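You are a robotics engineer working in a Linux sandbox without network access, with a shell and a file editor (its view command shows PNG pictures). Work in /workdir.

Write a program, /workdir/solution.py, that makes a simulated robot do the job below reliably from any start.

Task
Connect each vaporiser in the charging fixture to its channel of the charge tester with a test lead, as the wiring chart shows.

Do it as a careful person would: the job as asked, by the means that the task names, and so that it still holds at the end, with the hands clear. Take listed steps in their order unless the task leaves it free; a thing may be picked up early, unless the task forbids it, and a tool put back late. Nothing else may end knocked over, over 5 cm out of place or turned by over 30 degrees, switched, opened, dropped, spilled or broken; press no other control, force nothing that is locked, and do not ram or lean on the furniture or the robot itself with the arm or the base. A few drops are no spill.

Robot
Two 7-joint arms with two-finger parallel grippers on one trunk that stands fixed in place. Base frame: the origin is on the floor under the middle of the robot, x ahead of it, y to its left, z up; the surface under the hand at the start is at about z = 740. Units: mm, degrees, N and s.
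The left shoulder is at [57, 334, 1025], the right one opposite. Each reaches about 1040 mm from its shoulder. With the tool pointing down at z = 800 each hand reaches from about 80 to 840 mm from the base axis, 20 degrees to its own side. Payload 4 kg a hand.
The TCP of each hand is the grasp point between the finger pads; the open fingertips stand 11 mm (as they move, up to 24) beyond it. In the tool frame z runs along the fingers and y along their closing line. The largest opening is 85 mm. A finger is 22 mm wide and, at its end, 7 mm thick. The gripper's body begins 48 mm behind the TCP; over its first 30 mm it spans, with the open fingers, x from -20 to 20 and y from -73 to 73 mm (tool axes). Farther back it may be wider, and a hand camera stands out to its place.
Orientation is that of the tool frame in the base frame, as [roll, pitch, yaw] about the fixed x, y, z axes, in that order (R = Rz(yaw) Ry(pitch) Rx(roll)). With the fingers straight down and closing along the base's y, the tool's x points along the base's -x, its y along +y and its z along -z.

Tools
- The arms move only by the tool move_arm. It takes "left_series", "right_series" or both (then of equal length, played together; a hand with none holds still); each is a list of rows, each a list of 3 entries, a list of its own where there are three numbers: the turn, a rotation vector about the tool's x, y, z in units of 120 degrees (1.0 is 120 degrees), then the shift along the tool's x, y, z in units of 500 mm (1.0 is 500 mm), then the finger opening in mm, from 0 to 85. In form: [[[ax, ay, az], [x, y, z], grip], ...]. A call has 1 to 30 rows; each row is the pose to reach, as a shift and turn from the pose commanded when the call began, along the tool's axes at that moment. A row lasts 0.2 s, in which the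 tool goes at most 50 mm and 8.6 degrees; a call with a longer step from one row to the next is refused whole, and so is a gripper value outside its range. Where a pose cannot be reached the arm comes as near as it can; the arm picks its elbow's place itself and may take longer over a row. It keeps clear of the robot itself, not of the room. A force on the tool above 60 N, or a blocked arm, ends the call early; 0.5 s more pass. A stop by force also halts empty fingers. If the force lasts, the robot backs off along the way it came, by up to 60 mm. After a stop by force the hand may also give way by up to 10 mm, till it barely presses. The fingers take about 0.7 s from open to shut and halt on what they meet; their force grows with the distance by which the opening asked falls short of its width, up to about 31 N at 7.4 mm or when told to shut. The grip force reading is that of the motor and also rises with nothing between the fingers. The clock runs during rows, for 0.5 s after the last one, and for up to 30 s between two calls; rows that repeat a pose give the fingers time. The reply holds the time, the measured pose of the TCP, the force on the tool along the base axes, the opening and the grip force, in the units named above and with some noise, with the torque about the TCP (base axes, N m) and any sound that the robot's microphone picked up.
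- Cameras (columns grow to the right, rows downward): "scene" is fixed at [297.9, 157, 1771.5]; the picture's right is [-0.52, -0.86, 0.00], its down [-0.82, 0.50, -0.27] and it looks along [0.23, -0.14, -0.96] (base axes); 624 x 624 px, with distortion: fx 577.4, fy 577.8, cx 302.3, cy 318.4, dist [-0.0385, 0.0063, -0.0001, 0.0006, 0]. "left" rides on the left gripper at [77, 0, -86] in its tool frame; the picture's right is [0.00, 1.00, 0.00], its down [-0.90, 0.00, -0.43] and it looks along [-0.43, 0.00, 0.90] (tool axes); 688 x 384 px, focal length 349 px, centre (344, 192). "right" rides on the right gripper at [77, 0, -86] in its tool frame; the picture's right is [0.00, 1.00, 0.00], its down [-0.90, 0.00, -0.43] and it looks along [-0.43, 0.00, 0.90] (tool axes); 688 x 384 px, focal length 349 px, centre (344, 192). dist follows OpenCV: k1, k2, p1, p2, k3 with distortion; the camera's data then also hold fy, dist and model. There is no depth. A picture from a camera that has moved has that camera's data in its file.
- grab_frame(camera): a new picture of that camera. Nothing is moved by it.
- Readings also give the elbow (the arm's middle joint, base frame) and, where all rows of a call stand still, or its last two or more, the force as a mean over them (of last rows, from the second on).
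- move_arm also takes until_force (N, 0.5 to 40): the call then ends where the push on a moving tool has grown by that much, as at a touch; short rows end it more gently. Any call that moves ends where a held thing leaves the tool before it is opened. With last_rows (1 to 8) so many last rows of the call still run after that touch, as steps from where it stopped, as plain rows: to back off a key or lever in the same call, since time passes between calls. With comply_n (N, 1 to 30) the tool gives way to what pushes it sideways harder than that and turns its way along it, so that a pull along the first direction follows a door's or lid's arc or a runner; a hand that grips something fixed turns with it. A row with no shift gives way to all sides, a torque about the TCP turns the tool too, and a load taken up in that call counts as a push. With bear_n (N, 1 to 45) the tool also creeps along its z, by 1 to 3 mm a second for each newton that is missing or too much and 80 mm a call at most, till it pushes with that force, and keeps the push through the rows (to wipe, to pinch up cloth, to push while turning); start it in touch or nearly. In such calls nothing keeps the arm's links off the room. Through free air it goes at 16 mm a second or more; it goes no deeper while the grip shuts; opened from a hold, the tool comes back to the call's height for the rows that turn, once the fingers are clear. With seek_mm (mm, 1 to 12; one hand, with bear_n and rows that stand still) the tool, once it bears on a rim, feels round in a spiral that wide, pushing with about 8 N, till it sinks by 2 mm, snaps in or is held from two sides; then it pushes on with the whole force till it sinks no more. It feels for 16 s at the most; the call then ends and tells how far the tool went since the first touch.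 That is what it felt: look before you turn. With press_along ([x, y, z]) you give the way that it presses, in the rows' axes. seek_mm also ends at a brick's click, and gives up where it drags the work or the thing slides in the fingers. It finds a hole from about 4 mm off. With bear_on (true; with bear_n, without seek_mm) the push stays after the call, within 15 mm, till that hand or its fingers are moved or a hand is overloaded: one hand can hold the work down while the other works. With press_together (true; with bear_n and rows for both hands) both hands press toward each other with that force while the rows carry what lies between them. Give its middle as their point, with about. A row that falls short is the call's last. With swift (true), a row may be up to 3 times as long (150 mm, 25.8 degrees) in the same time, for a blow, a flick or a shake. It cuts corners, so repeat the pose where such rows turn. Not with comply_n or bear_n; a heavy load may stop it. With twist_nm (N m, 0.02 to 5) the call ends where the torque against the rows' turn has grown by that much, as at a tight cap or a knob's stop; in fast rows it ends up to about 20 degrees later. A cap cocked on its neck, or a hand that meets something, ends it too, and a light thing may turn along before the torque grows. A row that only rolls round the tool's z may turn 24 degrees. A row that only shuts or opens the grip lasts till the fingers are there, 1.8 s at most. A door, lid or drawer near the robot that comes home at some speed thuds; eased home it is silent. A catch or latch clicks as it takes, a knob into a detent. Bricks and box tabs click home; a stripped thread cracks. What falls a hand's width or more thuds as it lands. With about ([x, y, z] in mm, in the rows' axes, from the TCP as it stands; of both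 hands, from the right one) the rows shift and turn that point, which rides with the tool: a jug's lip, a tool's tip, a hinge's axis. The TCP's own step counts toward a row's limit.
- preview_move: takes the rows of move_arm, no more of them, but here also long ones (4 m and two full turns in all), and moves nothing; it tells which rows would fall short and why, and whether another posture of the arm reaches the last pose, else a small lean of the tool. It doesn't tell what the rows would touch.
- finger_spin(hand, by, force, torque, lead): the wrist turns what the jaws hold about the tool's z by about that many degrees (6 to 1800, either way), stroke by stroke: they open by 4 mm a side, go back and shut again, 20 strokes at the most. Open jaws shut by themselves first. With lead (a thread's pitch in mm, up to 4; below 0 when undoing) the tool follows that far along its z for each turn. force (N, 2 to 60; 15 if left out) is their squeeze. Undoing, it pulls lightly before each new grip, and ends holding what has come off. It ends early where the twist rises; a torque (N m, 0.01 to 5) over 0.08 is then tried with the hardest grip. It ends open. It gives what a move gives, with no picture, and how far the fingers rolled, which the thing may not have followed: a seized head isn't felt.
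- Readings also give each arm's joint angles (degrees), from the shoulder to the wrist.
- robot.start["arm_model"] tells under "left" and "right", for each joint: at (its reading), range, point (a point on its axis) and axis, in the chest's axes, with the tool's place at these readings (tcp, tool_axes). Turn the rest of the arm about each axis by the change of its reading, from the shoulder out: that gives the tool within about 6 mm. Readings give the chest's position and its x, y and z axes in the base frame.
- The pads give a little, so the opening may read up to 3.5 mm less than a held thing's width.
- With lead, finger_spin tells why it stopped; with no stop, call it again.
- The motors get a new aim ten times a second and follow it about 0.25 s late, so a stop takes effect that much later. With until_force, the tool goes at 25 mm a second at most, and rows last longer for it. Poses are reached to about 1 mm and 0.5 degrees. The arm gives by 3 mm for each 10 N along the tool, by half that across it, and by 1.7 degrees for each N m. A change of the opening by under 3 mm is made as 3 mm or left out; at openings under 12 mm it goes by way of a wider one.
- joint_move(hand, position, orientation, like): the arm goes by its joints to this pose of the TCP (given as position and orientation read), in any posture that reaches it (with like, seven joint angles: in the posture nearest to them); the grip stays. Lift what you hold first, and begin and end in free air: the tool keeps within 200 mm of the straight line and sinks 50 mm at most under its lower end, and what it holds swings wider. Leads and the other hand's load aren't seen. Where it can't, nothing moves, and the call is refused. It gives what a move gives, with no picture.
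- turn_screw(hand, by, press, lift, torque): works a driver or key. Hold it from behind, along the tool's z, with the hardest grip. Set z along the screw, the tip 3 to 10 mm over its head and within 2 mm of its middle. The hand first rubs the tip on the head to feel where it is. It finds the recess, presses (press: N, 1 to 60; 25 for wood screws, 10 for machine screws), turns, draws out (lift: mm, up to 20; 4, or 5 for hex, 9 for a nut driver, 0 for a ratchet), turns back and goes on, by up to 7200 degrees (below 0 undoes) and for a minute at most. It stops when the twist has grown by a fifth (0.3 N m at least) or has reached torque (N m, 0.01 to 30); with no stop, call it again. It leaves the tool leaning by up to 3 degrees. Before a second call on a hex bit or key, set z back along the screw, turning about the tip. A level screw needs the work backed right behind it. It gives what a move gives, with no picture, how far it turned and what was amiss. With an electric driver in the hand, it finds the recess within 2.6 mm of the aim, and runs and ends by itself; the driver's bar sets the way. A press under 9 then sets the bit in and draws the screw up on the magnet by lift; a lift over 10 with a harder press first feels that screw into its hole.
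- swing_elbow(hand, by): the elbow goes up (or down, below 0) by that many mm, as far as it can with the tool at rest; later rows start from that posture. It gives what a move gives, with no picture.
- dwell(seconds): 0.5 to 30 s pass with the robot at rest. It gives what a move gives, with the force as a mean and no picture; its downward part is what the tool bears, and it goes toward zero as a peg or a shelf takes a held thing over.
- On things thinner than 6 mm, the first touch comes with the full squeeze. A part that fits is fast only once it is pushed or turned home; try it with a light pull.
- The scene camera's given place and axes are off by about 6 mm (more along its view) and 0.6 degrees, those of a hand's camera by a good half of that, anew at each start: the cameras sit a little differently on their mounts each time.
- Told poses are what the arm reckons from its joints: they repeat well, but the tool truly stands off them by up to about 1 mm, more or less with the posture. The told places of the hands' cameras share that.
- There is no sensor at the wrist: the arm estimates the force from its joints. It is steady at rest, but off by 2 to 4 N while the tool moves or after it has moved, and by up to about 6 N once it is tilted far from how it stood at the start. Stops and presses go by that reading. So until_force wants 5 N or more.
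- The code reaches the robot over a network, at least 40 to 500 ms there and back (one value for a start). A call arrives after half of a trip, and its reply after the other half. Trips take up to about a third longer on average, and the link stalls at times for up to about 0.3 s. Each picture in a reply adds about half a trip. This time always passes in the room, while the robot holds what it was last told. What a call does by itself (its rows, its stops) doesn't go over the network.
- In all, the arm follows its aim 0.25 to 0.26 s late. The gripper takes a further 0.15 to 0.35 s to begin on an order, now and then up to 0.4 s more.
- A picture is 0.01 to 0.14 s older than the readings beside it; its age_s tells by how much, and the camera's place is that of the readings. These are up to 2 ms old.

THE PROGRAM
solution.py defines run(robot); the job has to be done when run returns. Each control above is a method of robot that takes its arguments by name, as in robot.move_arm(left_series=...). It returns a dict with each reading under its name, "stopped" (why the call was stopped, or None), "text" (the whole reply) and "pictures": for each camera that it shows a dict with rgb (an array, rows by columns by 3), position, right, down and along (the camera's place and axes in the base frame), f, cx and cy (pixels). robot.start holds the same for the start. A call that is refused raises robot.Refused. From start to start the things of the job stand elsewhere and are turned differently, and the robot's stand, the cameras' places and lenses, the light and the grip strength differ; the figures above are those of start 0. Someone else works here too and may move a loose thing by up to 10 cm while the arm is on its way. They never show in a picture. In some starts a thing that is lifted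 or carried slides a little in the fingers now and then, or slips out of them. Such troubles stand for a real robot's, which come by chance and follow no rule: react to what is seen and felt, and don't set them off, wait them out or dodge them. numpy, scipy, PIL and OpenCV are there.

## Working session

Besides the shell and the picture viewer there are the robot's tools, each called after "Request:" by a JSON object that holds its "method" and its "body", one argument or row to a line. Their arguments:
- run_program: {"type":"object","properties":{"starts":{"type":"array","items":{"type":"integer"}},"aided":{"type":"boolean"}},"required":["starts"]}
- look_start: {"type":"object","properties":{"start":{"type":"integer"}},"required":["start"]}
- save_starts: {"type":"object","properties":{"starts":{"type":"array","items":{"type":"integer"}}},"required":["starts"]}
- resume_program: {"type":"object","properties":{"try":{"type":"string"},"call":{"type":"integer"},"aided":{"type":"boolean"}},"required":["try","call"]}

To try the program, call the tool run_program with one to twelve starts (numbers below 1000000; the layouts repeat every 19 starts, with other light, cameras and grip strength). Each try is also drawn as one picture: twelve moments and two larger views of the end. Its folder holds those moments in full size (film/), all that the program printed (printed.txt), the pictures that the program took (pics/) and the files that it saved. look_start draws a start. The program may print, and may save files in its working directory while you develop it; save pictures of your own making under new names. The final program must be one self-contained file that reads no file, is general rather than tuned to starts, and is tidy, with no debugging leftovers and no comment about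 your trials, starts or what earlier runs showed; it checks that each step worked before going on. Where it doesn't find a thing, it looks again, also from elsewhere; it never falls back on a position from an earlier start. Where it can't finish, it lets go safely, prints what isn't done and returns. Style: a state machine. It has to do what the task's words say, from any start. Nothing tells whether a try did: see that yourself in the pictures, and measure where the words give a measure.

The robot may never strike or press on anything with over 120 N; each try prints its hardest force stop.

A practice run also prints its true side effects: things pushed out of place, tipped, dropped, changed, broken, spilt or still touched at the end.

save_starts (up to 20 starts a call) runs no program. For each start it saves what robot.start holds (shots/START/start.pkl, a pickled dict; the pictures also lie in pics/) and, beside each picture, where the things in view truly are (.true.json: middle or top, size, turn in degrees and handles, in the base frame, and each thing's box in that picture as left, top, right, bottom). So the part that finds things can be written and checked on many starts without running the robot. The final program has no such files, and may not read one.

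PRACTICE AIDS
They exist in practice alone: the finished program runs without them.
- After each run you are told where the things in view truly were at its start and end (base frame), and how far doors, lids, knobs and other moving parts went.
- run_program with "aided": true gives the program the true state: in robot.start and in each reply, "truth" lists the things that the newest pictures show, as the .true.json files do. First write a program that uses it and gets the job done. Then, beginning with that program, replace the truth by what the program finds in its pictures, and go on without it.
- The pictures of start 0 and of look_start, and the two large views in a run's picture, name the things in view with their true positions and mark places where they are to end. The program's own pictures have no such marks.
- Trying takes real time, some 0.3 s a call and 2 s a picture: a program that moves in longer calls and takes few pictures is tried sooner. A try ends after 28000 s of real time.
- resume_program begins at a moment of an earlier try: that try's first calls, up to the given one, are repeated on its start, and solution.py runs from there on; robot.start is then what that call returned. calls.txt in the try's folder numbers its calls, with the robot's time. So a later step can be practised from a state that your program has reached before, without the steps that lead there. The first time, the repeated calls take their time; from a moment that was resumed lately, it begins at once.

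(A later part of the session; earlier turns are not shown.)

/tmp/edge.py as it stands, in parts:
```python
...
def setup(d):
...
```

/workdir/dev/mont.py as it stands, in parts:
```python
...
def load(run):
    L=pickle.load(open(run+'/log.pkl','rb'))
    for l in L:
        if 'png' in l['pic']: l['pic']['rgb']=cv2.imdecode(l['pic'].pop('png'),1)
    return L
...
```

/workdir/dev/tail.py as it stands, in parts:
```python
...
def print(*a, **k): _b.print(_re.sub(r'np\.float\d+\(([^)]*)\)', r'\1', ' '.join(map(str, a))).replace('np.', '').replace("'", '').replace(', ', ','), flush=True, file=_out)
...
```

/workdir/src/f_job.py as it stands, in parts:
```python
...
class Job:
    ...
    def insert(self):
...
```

Request:
{"method": "run_program", "body": {
  "starts": [104,105,106,107,108,109,110,111,112,113]
}}

```text
start 104: the program ran to its end; ended at 356 s after 248 calls; force stops 0; side effects: none; picture: runs/052_start104/film.png
truly, at the start (base frame, mm): test lead middle [358.0, -81.0, 743.0]; small plug middle [318.0, 144.0, 744.0], turned 11.0 degrees; large plug middle [401.0, -307.0, 744.0], turned -170.0 degrees; test lead middle [344.0, -13.0, 742.0]; small plug middle [343.0, 214.0, 744.0], turned -1.0 degrees; large plug middle [338.0, -242.0, 744.0], turned -180.0 degrees; test lead middle [387.0, -9.0, 742.0]; small plug middle [382.0, 220.0, 744.0], turned 1.0 degrees; large plug middle [409.0, -239.0, 744.0], turned -167.0 degrees; test lead middle [450.0, -97.0, 742.0]; small plug middle [430.0, 131.0, 744.0], turned 5.0 degrees; large plug middle [470.0, -327.0, 744.0], turned -175.0 degrees; test lead middle [479.0, -11.0, 742.0]; small plug middle [481.0, 218.0, 744.0], turned -1.0 degrees; large plug middle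 [475.0, -242.0, 744.0], turned 179.0 degrees; wiring chart middle [786.0, -23.0, 873.0], turned -91.0 degrees
truly, at the end (base frame, mm): test lead middle [460.0, -18.0, 761.0]; small plug middle [544.0, 140.0, 780.0], turned -90.0 degrees; large plug middle [544.0, -187.0, 780.0], turned -90.0 degrees; test lead middle [462.0, 71.0, 765.0]; small plug middle [544.0, 236.0, 780.0], turned -90.0 degrees; large plug middle [544.0, -103.0, 780.0], turned -90.0 degrees; test lead middle [441.0, 65.0, 756.0]; small plug middle [544.0, 188.0, 780.0], turned -90.0 degrees; large plug middle [544.0, -61.0, 780.0], turned -90.0 degrees; test lead middle [458.0, -65.0, 759.0]; small plug middle [544.0, 92.0, 780.0], turned -90.0 degrees; large plug middle [544.0, -229.0, 780.0], turned -90.0 degrees; test lead middle [435.0, -46.0, 754.0]; small plug middle [544.0, 44.0, 780.0], turned -90.0 degrees; large plug middle [544.0, -145.0, 780.0], turned -90.0 degrees; pink vaporiser middle [542.0, -415.0, 795.0], turned -96.0 degrees

start 105: the program ran to its end; ended at 310 s after 245 calls; force stops 0; side effects: none; picture: runs/052_start105/film.png
truly, at the start (base frame, mm): test lead middle [325.0, -92.0, 743.0]; small plug middle [368.0, 130.0, 744.0], turned -8.0 degrees; large plug middle [260.0, -306.0, 744.0], turned 179.0 degrees; test lead middle [304.0, -74.0, 743.0]; small plug middle [291.0, 153.0, 744.0], turned 3.0 degrees; large plug middle [314.0, -304.0, 744.0], turned 180.0 degrees; test lead middle [341.0, 10.0, 743.0]; small plug middle [326.0, 237.0, 744.0], turned 1.0 degrees; large plug middle [332.0, -220.0, 744.0], turned 172.0 degrees; test lead middle [431.0, -65.0, 742.0]; small plug middle [461.0, 161.0, 744.0],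 turned -8.0 degrees; large plug middle [403.0, -294.0, 744.0], turned 176.0 degrees; test lead middle [404.0, 11.0, 743.0]; small plug middle [387.0, 239.0, 744.0], turned 4.0 degrees; large plug middle [421.0, -219.0, 744.0], turned -177.0 degrees; pink vaporiser middle [492.0, -415.0, 795.0], turned -96.0 degrees
truly, at the end (base frame, mm): test lead middle [414.0, -13.0, 760.0]; small plug middle [494.0, 140.0, 780.0], turned -90.0 degrees; large plug middle [494.0, -187.0, 780.0], turned -90.0 degrees; test lead middle [413.0, 61.0, 760.0]; small plug middle [494.0, 236.0, 780.0], turned -90.0 degrees; large plug middle [494.0, -103.0, 780.0], turned -90.0 degrees; test lead middle [403.0, 57.0, 755.0]; small plug middle [494.0, 188.0, 780.0], turned -90.0 degrees; large plug middle [494.0, -61.0, 780.0], turned -90.0 degrees; test lead middle [387.0, -61.0, 753.0]; small plug middle [494.0, 44.0, 780.0], turned -90.0 degrees; large plug middle [494.0, -145.0, 780.0], turned -90.0 degrees; test lead middle [409.0, -65.0, 756.0]; small plug middle [494.0, 92.0, 780.0], turned -90.0 degrees; large plug middle [494.0, -229.0, 780.0], turned -90.0 degrees; pink vaporiser middle [492.0, -415.0, 795.0], turned -96.0 degrees

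start 106: the program ran to its end; ended at 350 s after 240 calls; force stops 0; side effects: none; picture: runs/052_start106/film.png
truly, at the start (base frame, mm): test lead middle [357.0, 46.0, 742.0]; small plug middle [354.0, 275.0, 744.0], turned 1.0 degrees; large plug middle [360.0, -185.0, 744.0], turned -179.0 degrees; test lead middle [555.0, 19.0, 742.0]; small plug middle [562.0, 248.0, 744.0], turned -1.0 degrees; large plug middle [550.0, -212.0, 744.0], turned 179.0 degrees; test lead middle [497.0, -23.0, 742.0]; small plug middle [499.0, 206.0, 744.0], turned 0.0 degrees; large plug middle [496.0, -254.0, 744.0], turned 180.0 degrees; test lead middle [471.0, 63.0, 742.0]; small plug middle [477.0, 291.0, 744.0], turned -1.0 degrees; large plug middle [466.0, -168.0, 744.0], turned 179.0 degrees; test lead middle [622.0, 24.0, 742.0]; small plug middle [600.0, 252.0, 744.0], turned 5.0 degrees; large plug middle [642.0, -206.0, 744.0], turned -175.0 degrees; pink vaporiser middle [642.0, -315.0, 795.0], turned -96.0 degrees
truly, at the end (base frame, mm): test lead middle [563.0, 171.0, 765.0]; small plug middle [644.0, 336.0, 780.0], turned -90.0 degrees; large plug middle [644.0, -3.0, 780.0], turned -90.0 degrees; test lead middle [558.0, 35.0, 759.0]; small plug middle [644.0, 192.0, 780.0], turned -89.0 degrees; large plug middle [644.0, -129.0, 780.0], turned -90.0 degrees; test lead middle [559.0, 81.0, 760.0]; small plug middle [644.0, 240.0, 780.0], turned -90.0 degrees; large plug middle [644.0, -87.0, 780.0], turned -90.0 degrees; test lead middle [540.0, 163.0, 757.0]; small plug middle [644.0, 288.0, 780.0], turned -90.0 degrees; large plug middle [644.0, 39.0, 780.0], turned -90.0 degrees; test lead middle [534.0, 47.0, 754.0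]; small plug middle [644.0, 144.0, 780.0], turned -90.0 degrees; large plug middle [644.0, -45.0, 780.0], turned -89.0 degrees; pink vaporiser middle [642.0, -315.0, 795.0], turned -96.0 degrees

start 107: the program ran to its end; ended at 466 s after 335 calls; force stops 0; side effects: none; picture: runs/052_start107/film.png
truly, at the start (base frame, mm): test lead middle [400.0, -73.0, 742.0]; small plug middle [378.0, 154.0, 744.0], turned 5.0 degrees; large plug middle [422.0, -303.0, 744.0], turned -175.0 degrees; test lead middle [520.0, -120.0, 742.0]; small plug middle [519.0, 109.0, 744.0], turned 1.0 degrees; large plug middle [524.0, -350.0, 744.0], turned -179.0 degrees; test lead middle [413.0, 14.0, 742.0]; small plug middle [381.0, 241.0, 744.0], turned 10.0 degrees; large plug middle [445.0, -215.0, 744.0], turned -172.0 degrees; test lead middle [484.0, -26.0, 742.0]; small plug middle [479.0, 203.0, 744.0], turned 1.0 degrees; large plug middle [489.0, -257.0, 744.0], turned -179.0 degrees; test lead middle [573.0, -48.0, 742.0]; small plug middle [583.0, 181.0, 744.0], turned -3.0 degrees; large plug middle [562.0, -278.0, 744.0], turned 177.0 degrees; pink vaporiser middle [592.0, -415.0, 795.0], turned -96.0 degrees
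truly, at the end (base frame, mm): test lead middle [512.0, 71.0, 764.0]; small plug middle [594.0, 236.0, 780.0], turned -90.0 degrees; large plug middle [594.0, -103.0, 779.0], turned -90.0 degrees; test lead middle [508.0, -64.0, 757.0]; small plug middle [593.0, 92.0, 780.0], turned -89.0 degrees; large plug middle [594.0, -229.0, 780.0], turned -90.0 degrees; test lead middle [491.0, 66.0, 756.0]; small plug middle [594.0, 188.0, 780.0], turned -90.0 degrees; large plug middle [594.0, -61.0, 780.0], turned -90.0 degrees; test lead middle [509.0, -21.0, 758.0]; small plug middle [594.0, 140.0, 780.0], turned -90.0 degrees; large plug middle [594.0, -187.0, 779.0], turned -90.0 degrees; test lead middle [484.0, -49.0, 753.0]; small plug middle [594.0, 45.0, 780.0], turned -91.0 degrees; large plug middle [594.0, -145.0, 780.0], turned -90.0 degrees; pink vaporiser middle [592.0, -415.0, 795.0], turned -96.0 degrees

start 108: the program ran to its end; ended at 433 s after 263 calls; force stops 0; side effects: none; picture: runs/052_start108/film.png
truly, at the start (base frame, mm): test lead middle [443.0, -71.0, 742.0]; small plug middle [469.0, 156.0, 744.0], turned -6.0 degrees; large plug middle [418.0, -300.0, 744.0], turned 174.0 degrees; test lead middle [395.0, 24.0, 742.0]; small plug middle [408.0, 253.0, 744.0], turned -3.0 degrees; large plug middle [381.0, -206.0, 744.0], turned 175.0 degrees; test lead middle [414.0, -129.0, 742.0]; small plug middle [449.0, 97.0, 744.0], turned -9.0 degrees; large plug middle [377.0, -357.0, 744.0], turned 171.0 degrees; test lead middle [499.0, -71.0, 742.0]; small plug middle [519.0, 156.0, 744.0], turned -5.0 degrees; large plug middle [479.0, -302.0, 744.0], turned 175.0 degrees; test lead middle [554.0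, -60.0, 742.0]; small plug middle [572.0, 168.0, 744.0], turned -5.0 degrees; large plug middle [534.0, -290.0, 744.0], turned 175.0 degrees; pink vaporiser middle [592.0, -415.0, 795.0], turned -96.0 degrees
truly, at the end (base frame, mm): test lead middle [510.0, -19.0, 761.0]; small plug middle [594.0, 140.0, 780.0], turned -90.0 degrees; large plug middle [594.0, -187.0, 780.0], turned -90.0 degrees; test lead middle [512.0, 71.0, 765.0]; small plug middle [594.0, 236.0, 780.0], turned -90.0 degrees; large plug middle [594.0, -103.0, 780.0], turned -90.0 degrees; test lead middle [491.0, 67.0, 756.0]; small plug middle [594.0, 188.0, 780.0], turned -90.0 degrees; large plug middle [594.0, -61.0, 780.0], turned -90.0 degrees; test lead middle [508.0, -66.0, 759.0]; small plug middle [594.0, 92.0, 780.0], turned -89.0 degrees; large plug middle [594.0, -229.0, 780.0], turned -90.0 degrees; test lead middle [484.0, -47.0, 754.0]; small plug middle [594.0, 44.0, 780.0], turned -90.0 degrees; large plug middle [594.0, -145.0, 780.0], turned -90.0 degrees; pink vaporiser middle [592.0, -415.0, 795.0], turned -96.0 degrees

start 109: the program ran to its end; ended at 388 s after 282 calls; force stops 0; side effects: none; picture: runs/052_start109/film.png
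truly, at the start (base frame, mm): test lead middle [432.0, -42.0, 743.0]; small plug middle [389.0, 181.0, 744.0], turned 11.0 degrees; large plug middle [472.0, -268.0, 744.0], turned -170.0 degrees; test lead middle [424.0, 46.0, 742.0]; small plug middle [461.0, 271.0, 744.0], turned -9.0 degrees; large plug middle [387.0, -181.0, 744.0], turned 171.0 degrees; test lead middle [585.0, -13.0, 742.0]; small plug middle [613.0, 214.0, 744.0], turned -7.0 degrees; large plug middle [559.0, -243.0, 744.0], turned 173.0 degrees; test lead middle [534.0, 39.0, 742.0]; small plug middle [551.0, 267.0, 744.0], turned -4.0 degrees; large plug middle [517.0, -192.0, 744.0], turned 176.0 degrees; test lead middle [626.0, 66.0, 742.0]; small plug middle [629.0, 294.0, 744.0], turned -1.0 degrees; large plug middle [621.0, -165.0, 744.0], turned 179.0 degrees; pink vaporiser middle [642.0, -365.0, 795.0], turned -96.0 degrees
truly, at the end (base frame, mm): test lead middle [540.0, 119.0, 757.0]; small plug middle [644.0, 238.0, 780.0], turned -90.0 degrees; large plug middle [644.0, -10.0, 780.0], turned -90.0 degrees; test lead middle [562.0, 120.0, 766.0]; small plug middle [644.0, 286.0, 780.0], turned -89.0 degrees; large plug middle [644.0, -52.0, 780.0], turned -90.0 degrees; test lead middle [559.0, -13.0, 758.0]; small plug middle [644.0, 142.0, 780.0], turned -89.0 degrees; large plug middle [644.0, -178.0, 780.0], turned -90.0 degrees; test lead middle [559.0, 30.0, 759.0]; small plug middle [644.0, 190.0, 780.0], turned -90.0 degrees; large plug middle [644.0, -136.0, 780.0], turned -90.0 degrees; test lead middle [534.0, -2.0, 753.0]; small plug middle [644.0, 94.0, 780.0], turned -91.0 degrees; large plug middle [644.0, -95.0, 780.0], turned -89.0 degrees; pink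 vaporiser middle [642.0, -365.0, 795.0], turned -96.0 degrees

start 110: the program ran to its end; ended at 309 s after 248 calls; force stops 0; side effects: none; picture: runs/052_start110/film.png
truly, at the start (base frame, mm): test lead middle [225.0, 51.0, 742.0]; small plug middle [232.0, 280.0, 744.0], turned -2.0 degrees; large plug middle [218.0, -180.0, 744.0], turned 178.0 degrees; test lead middle [281.0, 91.0, 742.0]; small plug middle [286.0, 320.0, 744.0], turned -1.0 degrees; large plug middle [278.0, -139.0, 744.0], turned 179.0 degrees; test lead middle [341.0, 16.0, 742.0]; small plug middle [346.0, 245.0, 744.0], turned -1.0 degrees; large plug middle [338.0, -215.0, 744.0], turned 179.0 degrees; test lead middle [369.0, 115.0, 742.0]; small plug middle [354.0, 343.0, 744.0], turned 4.0 degrees; large plug middle [385.0, -116.0, 744.0], turned -176.0 degrees; test lead middle [447.0, 22.0, 742.0]; small plug middle [466.0, 250.0, 744.0], turned -5.0 degrees; large plug middle [427.0, -208.0, 744.0], turned 175.0 degrees; pink vaporiser middle [492.0, -315.0, 795.0], turned -96.0 degrees
truly, at the end (base frame, mm): test lead middle [412.0, 171.0, 765.0]; small plug middle [494.0, 336.0, 780.0], turned -90.0 degrees; large plug middle [494.0, -3.0, 780.0], turned -90.0 degrees; test lead middle [391.0, 168.0, 756.0]; small plug middle [494.0, 288.0, 780.0], turned -90.0 degrees; large plug middle [494.0, 39.0, 780.0], turned -90.0 degrees; test lead middle [410.0, 81.0, 761.0]; small plug middle [494.0, 240.0, 780.0], turned -90.0 degrees; large plug middle [494.0, -87.0, 780.0], turned -90.0 degrees; test lead middle [408.0, 34.0, 760.0]; small plug middle [494.0, 192.0, 780.0], turned -90.0 degrees; large plug middle [494.0, -129.0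, 780.0], turned -90.0 degrees; test lead middle [383.0, 45.0, 754.0]; small plug middle [494.0, 144.0, 780.0], turned -90.0 degrees; large plug middle [494.0, -45.0, 780.0], turned -90.0 degrees; pink vaporiser middle [492.0, -315.0, 795.0], turned -96.0 degrees

start 111: the program ran to its end; ended at 325 s after 244 calls; force stops 0; side effects: none; picture: runs/052_start111/film.png
truly, at the start (base frame, mm): test lead middle [403.0, -9.0, 742.0]; small plug middle [434.0, 217.0, 744.0], turned -8.0 degrees; large plug middle [372.0, -238.0, 744.0], turned 173.0 degrees; test lead middle [393.0, 14.0, 743.0]; small plug middle [390.0, 238.0, 744.0], turned -9.0 degrees; large plug middle [393.0, -214.0, 744.0], turned 168.0 degrees; test lead middle [454.0, -77.0, 743.0]; small plug middle [514.0, 143.0, 744.0], turned -16.0 degrees; large plug middle [404.0, -304.0, 744.0], turned 166.0 degrees; test lead middle [567.0, -16.0, 742.0]; small plug middle [542.0, 211.0, 744.0], turned 6.0 degrees; large plug middle [592.0, -246.0, 744.0], turned -174.0 degrees; test lead middle [497.0, -51.0, 742.0]; small plug middle [476.0, 176.0, 744.0], turned 4.0 degrees; large plug middle [515.0, -281.0, 744.0], turned -175.0 degrees; pink vaporiser middle [642.0, -365.0, 795.0], turned -96.0 degrees
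truly, at the end (base frame, mm): test lead middle [563.0, 120.0, 764.0]; small plug middle [644.0, 286.0, 780.0], turned -90.0 degrees; large plug middle [644.0, -53.0, 779.0], turned -90.0 degrees; test lead middle [541.0, 119.0, 756.0]; small plug middle [644.0, 238.0, 780.0], turned -90.0 degrees; large plug middle [644.0, -11.0, 779.0], turned -90.0 degrees; test lead middle [561.0, 23.0, 757.0]; small plug middle [644.0, 190.0, 780.0], turned -90.0 degrees; large plug middle [644.0, -137.0, 780.0], turned -90.0 degrees; test lead middle [535.0, -3.0, 753.0]; small plug middle [644.0, 94.0, 780.0], turned -90.0 degrees; large plug middle [644.0, -95.0, 780.0], turned -90.0 degrees; test lead middle [558.0, -14.0, 758.0]; small plug middle [644.0, 142.0, 780.0], turned -90.0 degrees; large plug middle [644.0, -179.0, 780.0], turned -90.0 degrees; pink vaporiser middle [642.0, -365.0, 795.0], turned -96.0 degrees

start 112: the program ran to its end; ended at 357 s after 250 calls; force stops 0; side effects: none; picture: runs/052_start112/film.png
truly, at the start (base frame, mm): test lead middle [299.0, 30.0, 742.0]; small plug middle [296.0, 259.0, 744.0], turned 1.0 degrees; large plug middle [302.0, -201.0, 744.0], turned -179.0 degrees; test lead middle [366.0, 112.0, 742.0]; small plug middle [367.0, 341.0, 744.0], turned 0.0 degrees; large plug middle [366.0, -119.0, 744.0], turned 180.0 degrees; test lead middle [407.0, 12.0, 742.0]; small plug middle [397.0, 241.0, 744.0], turned 3.0 degrees; large plug middle [418.0, -219.0, 744.0], turned -177.0 degrees; test lead middle [504.0, -26.0, 743.0]; small plug middle [457.0, 194.0, 744.0], turned 6.0 degrees; large plug middle [541.0, -251.0, 744.0], turned -170.0 degrees; test lead middle [481.0, 132.0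, 742.0]; small plug middle [471.0, 359.0, 744.0], turned 3.0 degrees; large plug middle [494.0, -98.0, 744.0], turned -171.0 degrees; pink vaporiser middle [542.0, -315.0, 795.0], turned -96.0 degrees
truly, at the end (base frame, mm): test lead middle [462.0, 172.0, 764.0]; small plug middle [544.0, 336.0, 780.0], turned -90.0 degrees; large plug middle [544.0, -3.0, 780.0], turned -90.0 degrees; test lead middle [441.0, 168.0, 756.0]; small plug middle [544.0, 288.0, 780.0], turned -90.0 degrees; large plug middle [544.0, 39.0, 780.0], turned -90.0 degrees; test lead middle [458.0, 79.0, 759.0]; small plug middle [544.0, 240.0, 780.0], turned -90.0 degrees; large plug middle [544.0, -87.0, 779.0], turned -90.0 degrees; test lead middle [433.0, 49.0, 754.0]; small plug middle [544.0, 144.0, 780.0], turned -90.0 degrees; large plug middle [544.0, -45.0, 780.0], turned -90.0 degrees; test lead middle [458.0, 33.0, 758.0]; small plug middle [544.0, 192.0, 780.0], turned -90.0 degrees; large plug middle [544.0, -129.0, 780.0], turned -90.0 degrees; pink vaporiser middle [542.0, -315.0, 795.0], turned -96.0 degrees

start 113: the program ran to its end; ended at 437 s after 334 calls; force stops 0; side effects: none; picture: runs/052_start113/film.png
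truly, at the start (base frame, mm): test lead middle [420.0, 30.0, 742.0]; small plug middle [422.0, 259.0, 744.0], turned -1.0 degrees; large plug middle [417.0, -200.0, 744.0], turned 179.0 degrees; test lead middle [586.0, -124.0, 749.0]; small plug middle [667.0, 76.0, 794.0], turned -33.0 degrees; large plug middle [538.0, -348.0, 744.0], turned 173.0 degrees; test lead middle [466.0, -64.0, 742.0]; small plug middle [480.0, 164.0, 744.0], turned -3.0 degrees; large plug middle [454.0, -295.0, 744.0], turned 177.0 degrees; test lead middle [566.0, -68.0, 743.0]; small plug middle [551.0, 158.0, 744.0], turned 4.0 degrees; large plug middle [589.0, -294.0, 744.0], turned 179.0 degrees; test lead middle [617.0, 30.0, 742.0]; small plug middle [629.0, 259.0, 744.0], turned -2.0 degrees; large plug middle [606.0, -200.0, 744.0], turned 178.0 degrees; pink vaporiser middle [642.0, -415.0, 795.0], turned -96.0 degrees
truly, at the end (base frame, mm): test lead middle [563.0, 71.0, 766.0]; small plug middle [644.0, 236.0, 780.0], turned -90.0 degrees; large plug middle [644.0, -103.0, 780.0], turned -90.0 degrees; test lead middle [541.0, -68.0, 766.0]; small plug middle [644.0, 44.0, 780.0], turned -90.0 degrees; large plug middle [644.0, -145.0, 780.0], turned -90.0 degrees; test lead middle [541.0, 66.0, 756.0]; small plug middle [644.0, 188.0, 780.0], turned -90.0 degrees; large plug middle [644.0, -61.0, 780.0], turned -90.0 degrees; test lead middle [562.0, -22.0, 758.0]; small plug middle [644.0, 140.0, 780.0], turned -90.0 degrees; large plug middle [644.0, -187.0, 780.0], turned -90.0 degrees; test lead middle [558.0, -64.0, 757.0]; small plug middle [644.0, 92.0, 780.0], turned -89.0 degrees; large plug middle [644.0, -229.0, 780.0], turned -90.0 degrees; pink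 vaporiser middle [642.0, -415.0, 795.0], turned -96.0 degrees
```

```bash
cd /workdir && for d in runs/052_*; do echo "$d: [$(cat $d/printed.txt | head -5)]"; done; for s in 107 108 109 113; do echo == $s; ./py /tmp/seq.py runs/052_start$s | sed 's/lrlrlr//g'; cp v/a.png v/s$s.png; done
```

```text
runs/052_start104: []
runs/052_start105: []
runs/052_start106: []
runs/052_start107: []
runs/052_start108: []
runs/052_start109: []
runs/052_start110: []
runs/052_start111: []
runs/052_start112: []
runs/052_start113: []
== 107
 | p018rr | S024 | I045lr | S048 | I068lr | S072 | p083lr | I108lr | S111 | p122lr | G139lrlr | I163lr | S166 | p176lr | G191r | I220lr | S223 | p233lr | G246lrrrr | I271lr | S274 | p283lr | G298lrr | I318lr | S321 | p330lr | G345lrrrrrr | I374lr
== 108
 | p019rr | S026 | I045lr | S048 | p059lr | G076lrr | I099lr | S102 | p113lr | G129lrr | I151lr | S155 | p165lr | G180lrr | I202lr | S205 | p215lr | G230lrrrrr | I254lr | S257 | p267lr | G282lrr | I302lr
== 109
 | p018rr | S024 | I045lr | S048 | I069lr | S072 | p083lr | G099lrlr | I122lr | S125 | p135lr | G151lrlr | I175lr | S178 | p188lr | G204lrr | I224lr | S227 | p236lr | G251lrr | I271lr | S274 | p284lr | G298lrr | I317lr
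== 113
 | p018rr | S024 | I045lr | S048 | I069lr | S072 | p083r | I105lr | S109 | I128lr | S132 | p142lr | G159lrr | I180lr | S183 | p193lr | G209lrr | I230lr | S233 | p242lr | G257lrr | I278lr | S281 | p291lr | G305lrr | I326lr | S329 | p338lr | G353lrr | I372lr
```

View /workdir/runs/052_start113/film.png

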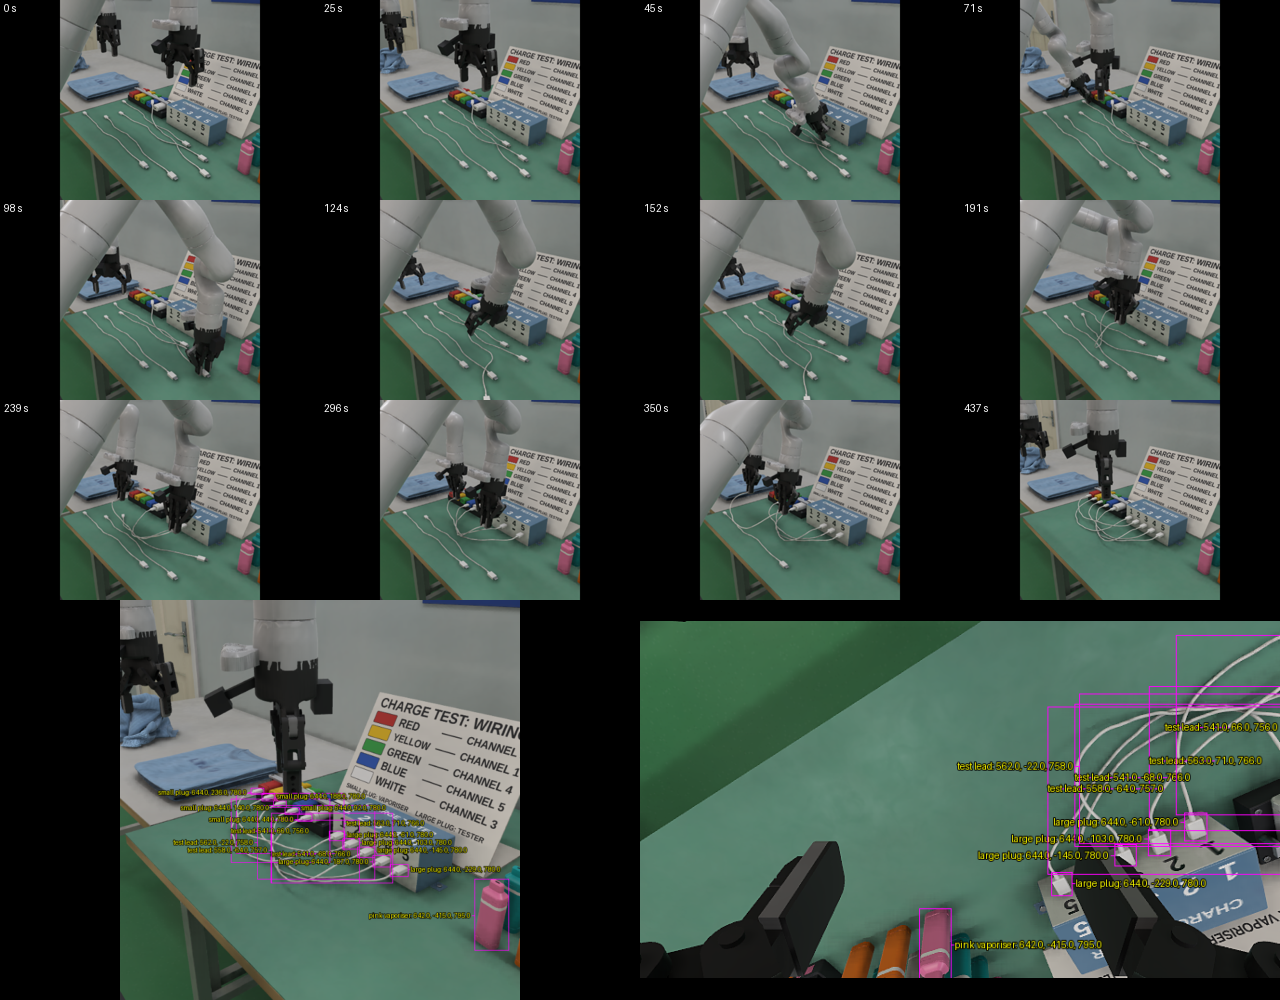

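View /workdir/v/s107.png

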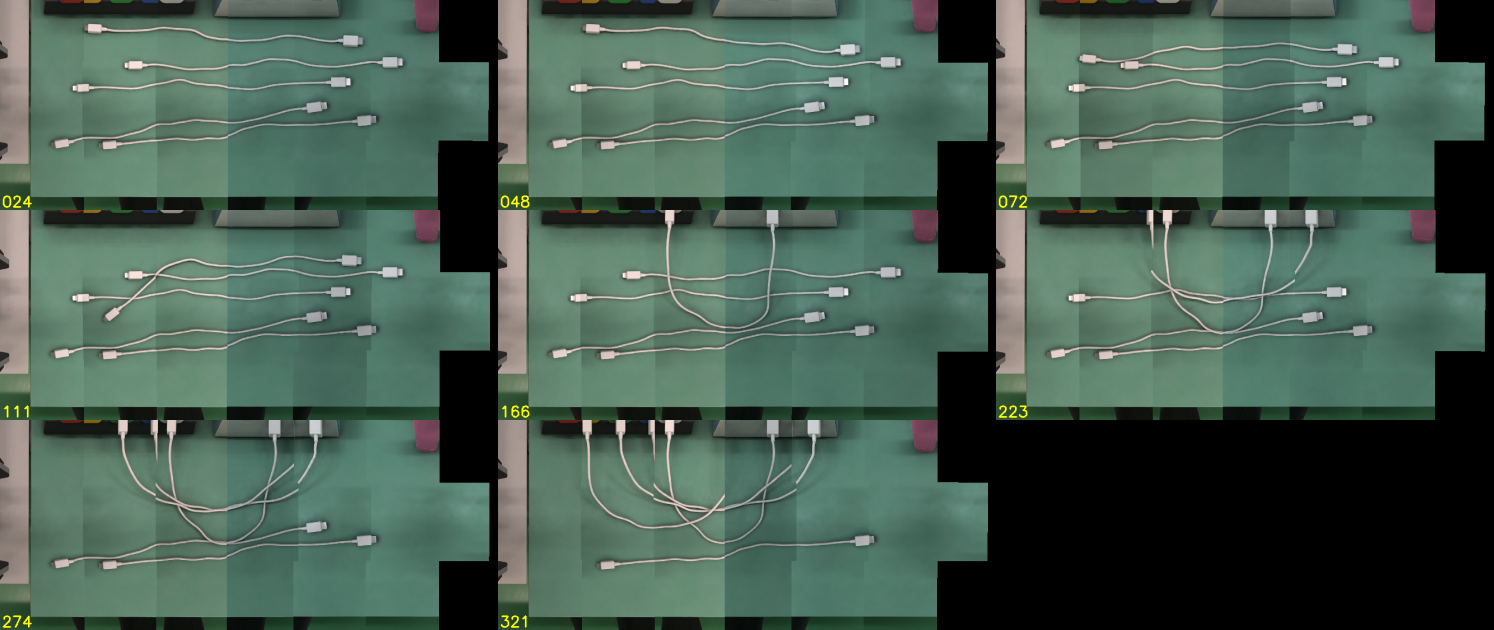

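```bash
cd /workdir && cat > /tmp/gz.py <<'E'
import sys; sys.path.insert(0,'/tmp')
from edge import *
for d in sorted(glob.glob(sys.argv[1])):
    ns,M,rows=setup(d); groups=[]; cur=None
    for n in ns[8:]:
        j=json.load(open(f'{d}/pics/{n}.json')); a=j['along']
        isg=abs(a[0]-0.267)<0.03 and abs(a[1])<0.03
        if isg:
            if cur is None: cur=[]; groups.append(cur)
            cur.append(n.split('_')[0]+n.split('_')[1][0])
        else: cur=None
    calls=[l.split() for l in open(f'{d}/calls.txt')]
    print(d[-8:],[' '.join(g) for g in groups])
E
./py /tmp/gz.py 'runs/052_*'
```

```text
start104 ['053l 054r 057r 068r', '110l 111r 122r', '160l 161r 171r', '210l 211r 213r 223r 225r', '263l 264r 273r']
start105 ['050l 051r 053l 064r 066r', '105l 106r 116r', '159l 160r 169r', '209l 210r 218r 220r', '258l 259r 268r']
start106 ['053l 054r 065r', '107l 108r 118r', '157l 158r 169r', '204l 205r 215r', '253l 254r 264r 266r']
start107 ['139l 140r 142l 152r', '191l 192r 194l 195r 197l 207r 210r', '246l 247r 249r 251r 261r', '298l 299r 309r', '345l 346r 348r 350r 360r 362r 364r']
start108 ['076l 077r 087r', '129l 130r 141r', '180l 181r 192r', '230l 231r 233r 236r 243r 245r', '282l 283r 292r']
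start109 ['099l 100r 102l 113r', '151l 152r 154l 165r', '204l 205r 215r', '251l 252r 261r', '298l 299r 309r']
start110 ['050l 051r 061r', '101l 102r 113r', '151l 152r 163r', '201l 202r 212r', '250l 251r 253r 256r 265r 267r 269r']
start111 ['050l 051r 062r', '105l 106r 116r', '154l 155r 165r 168r', '206l 207r 210r 212r 222r', '258l 259r 268r']
start112 ['052l 053r 064r', '107l 108r 117r', '156l 157r 159r 161r 169r', '208l 209r 219r', '257l 258r 260r 262r 272r 274r 276r']
start113 ['159l 160r 170r', '209l 210r 219r', '257l 258r 268r', '305l 307r 316r', '353l 354r 364r']
```

```bash
cd /workdir && sed -n 64,96p runs/052_start107/calls.txt | tr '\n' ';'; cat > solution.py <<'E'
def run(robot):
    print({k: v for k, v in robot.start.items() if k in ("clock", "stopped", "heard", "left_gripper_width", "right_gripper_width", "left_position", "right_position")})
E
```

```text
64 95.7 s move_arm;65 95.9 s grab_frame;66 96.3 s grab_frame;67 101.2 s move_arm;68 101.4 s grab_frame;69 101.9 s grab_frame;70 103.6 s move_arm;71 104.8 s move_arm;72 105.7 s move_arm;73 106.7 s move_arm;74 109.5 s move_arm;75 111.2 s move_arm;76 112.1 s move_arm;77 113.1 s move_arm;78 114.6 s move_arm;79 116.0 s move_arm;80 117.4 s move_arm;81 118.9 s move_arm;82 120.6 s move_arm;83 121.5 s move_arm;84 123.5 s move_arm;85 124.7 s move_arm;86 126.8 s move_arm;87 127.8 s move_arm;88 130.5 s move_arm;89 130.7 s grab_frame;90 131.1 s grab_frame;91 133.2 s move_arm;92 133.5 s grab_frame;93 133.9 s grab_frame;94 136.3 s move_arm;95 136.6 s grab_frame;96 137.0 s grab_frame;
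```

Request:
{"method": "resume_program", "body": {
  "try": "052_start107",
  "call": 79
}}

```text
start 107: the program ran to its end; ended at 116 s after 0 calls; force stops 0; side effects: test lead a is still touched; picture: runs/053_start107/film.png
truly, at the start (base frame, mm): test lead middle [400.0, -73.0, 742.0]; small plug middle [378.0, 154.0, 744.0], turned 5.0 degrees; large plug middle [422.0, -303.0, 744.0], turned -175.0 degrees; test lead middle [520.0, -120.0, 742.0]; small plug middle [519.0, 109.0, 744.0], turned 1.0 degrees; large plug middle [524.0, -350.0, 744.0], turned -179.0 degrees; test lead middle [413.0, 14.0, 742.0]; small plug middle [381.0, 241.0, 744.0], turned 10.0 degrees; large plug middle [445.0, -215.0, 744.0], turned -172.0 degrees; test lead middle [484.0, -26.0, 742.0]; small plug middle [479.0, 203.0, 744.0], turned 1.0 degrees; large plug middle [489.0, -257.0, 744.0], turned -179.0 degrees; test lead middle [573.0, -48.0, 742.0]; small plug middle [583.0, 181.0, 744.0], turned -3.0 degrees; large plug middle [562.0, -278.0, 744.0], turned 177.0 degrees; pink vaporiser middle [592.0, -415.0, 795.0], turned -96.0 degrees
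truly, at the end (base frame, mm): test lead middle [400.0, -73.0, 742.0]; small plug middle [378.0, 154.0, 744.0], turned 5.0 degrees; large plug middle [422.0, -303.0, 744.0], turned -175.0 degrees; test lead middle [520.0, -120.0, 742.0]; small plug middle [519.0, 109.0, 744.0], turned 1.0 degrees; large plug middle [524.0, -350.0, 744.0], turned -179.0 degrees; test lead middle [413.0, 14.0, 742.0]; small plug middle [381.0, 241.0, 744.0], turned 10.0 degrees; large plug middle [445.0, -215.0, 744.0], turned -172.0 degrees; test lead middle [484.0, -26.0, 742.0]; small plug middle [479.0, 203.0, 744.0], turned 1.0 degrees; large plug middle [489.0, -257.0, 744.0], turned -179.0 degrees; test lead middle [538.0, -44.0, 748.0]; small plug middle [530.0, 183.0, 770.0], turned -5.0 degrees; large plug middle [545.0, -275.0, 744.0], turned 178.0 degrees; teal vaporiser middle [712.0, -415.0, 795.0], turned -87.0 degrees
{'stopped': 'stopped in row 1 (right hand): the held thing left the tool; the commanded pose is now the measured one', 'clock': 116.0, 'left_position': [529.8, 180.3, 790.8], 'left_gripper_width': 12.9, 'right_position': [544.0, -270.8, 790.0], 'right_gripper_width': 0.0}
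```

Request:
{"method": "resume_program", "body": {
  "try": "052_start107",
  "call": 80
}}

```text
start 107: the program ran to its end; ended at 117 s after 0 calls; force stops 0; side effects: test lead a is still touched; picture: runs/054_start107/film.png
truly, at the start (base frame, mm): test lead middle [400.0, -73.0, 742.0]; small plug middle [378.0, 154.0, 744.0], turned 5.0 degrees; large plug middle [422.0, -303.0, 744.0], turned -175.0 degrees; test lead middle [520.0, -120.0, 742.0]; small plug middle [519.0, 109.0, 744.0], turned 1.0 degrees; large plug middle [524.0, -350.0, 744.0], turned -179.0 degrees; test lead middle [413.0, 14.0, 742.0]; small plug middle [381.0, 241.0, 744.0], turned 10.0 degrees; large plug middle [445.0, -215.0, 744.0], turned -172.0 degrees; test lead middle [484.0, -26.0, 742.0]; small plug middle [479.0, 203.0, 744.0], turned 1.0 degrees; large plug middle [489.0, -257.0, 744.0], turned -179.0 degrees; test lead middle [573.0, -48.0, 742.0]; small plug middle [583.0, 181.0, 744.0], turned -3.0 degrees; large plug middle [562.0, -278.0, 744.0], turned 177.0 degrees; pink vaporiser middle [592.0, -415.0, 795.0], turned -96.0 degrees
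truly, at the end (base frame, mm): test lead middle [400.0, -73.0, 742.0]; small plug middle [378.0, 154.0, 744.0], turned 5.0 degrees; large plug middle [422.0, -303.0, 744.0], turned -175.0 degrees; test lead middle [520.0, -120.0, 742.0]; small plug middle [519.0, 109.0, 744.0], turned 1.0 degrees; large plug middle [524.0, -350.0, 744.0], turned -179.0 degrees; test lead middle [413.0, 14.0, 742.0]; small plug middle [381.0, 241.0, 744.0], turned 10.0 degrees; large plug middle [445.0, -215.0, 744.0], turned -172.0 degrees; test lead middle [484.0, -26.0, 742.0]; small plug middle [479.0, 203.0, 744.0], turned 1.0 degrees; large plug middle [489.0, -257.0, 744.0], turned -179.0 degrees; test lead middle [538.0, -44.0, 748.0]; small plug middle [530.0, 183.0, 769.0], turned -5.0 degrees; large plug middle [545.0, -275.0, 744.0], turned 178.0 degrees; teal vaporiser middle [712.0, -415.0, 795.0], turned -87.0 degrees
{'stopped': None, 'clock': 117.4, 'left_position': [529.7, 180.4, 790.6], 'left_gripper_width': 12.9, 'right_position': [544.0, -270.8, 789.8], 'right_gripper_width': 30.1}
```

```bash
cd /workdir && cp dev/final_v4.py solution.py && cmp solution.py dev/final_v4.py && echo restored
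```

```text
restored
```

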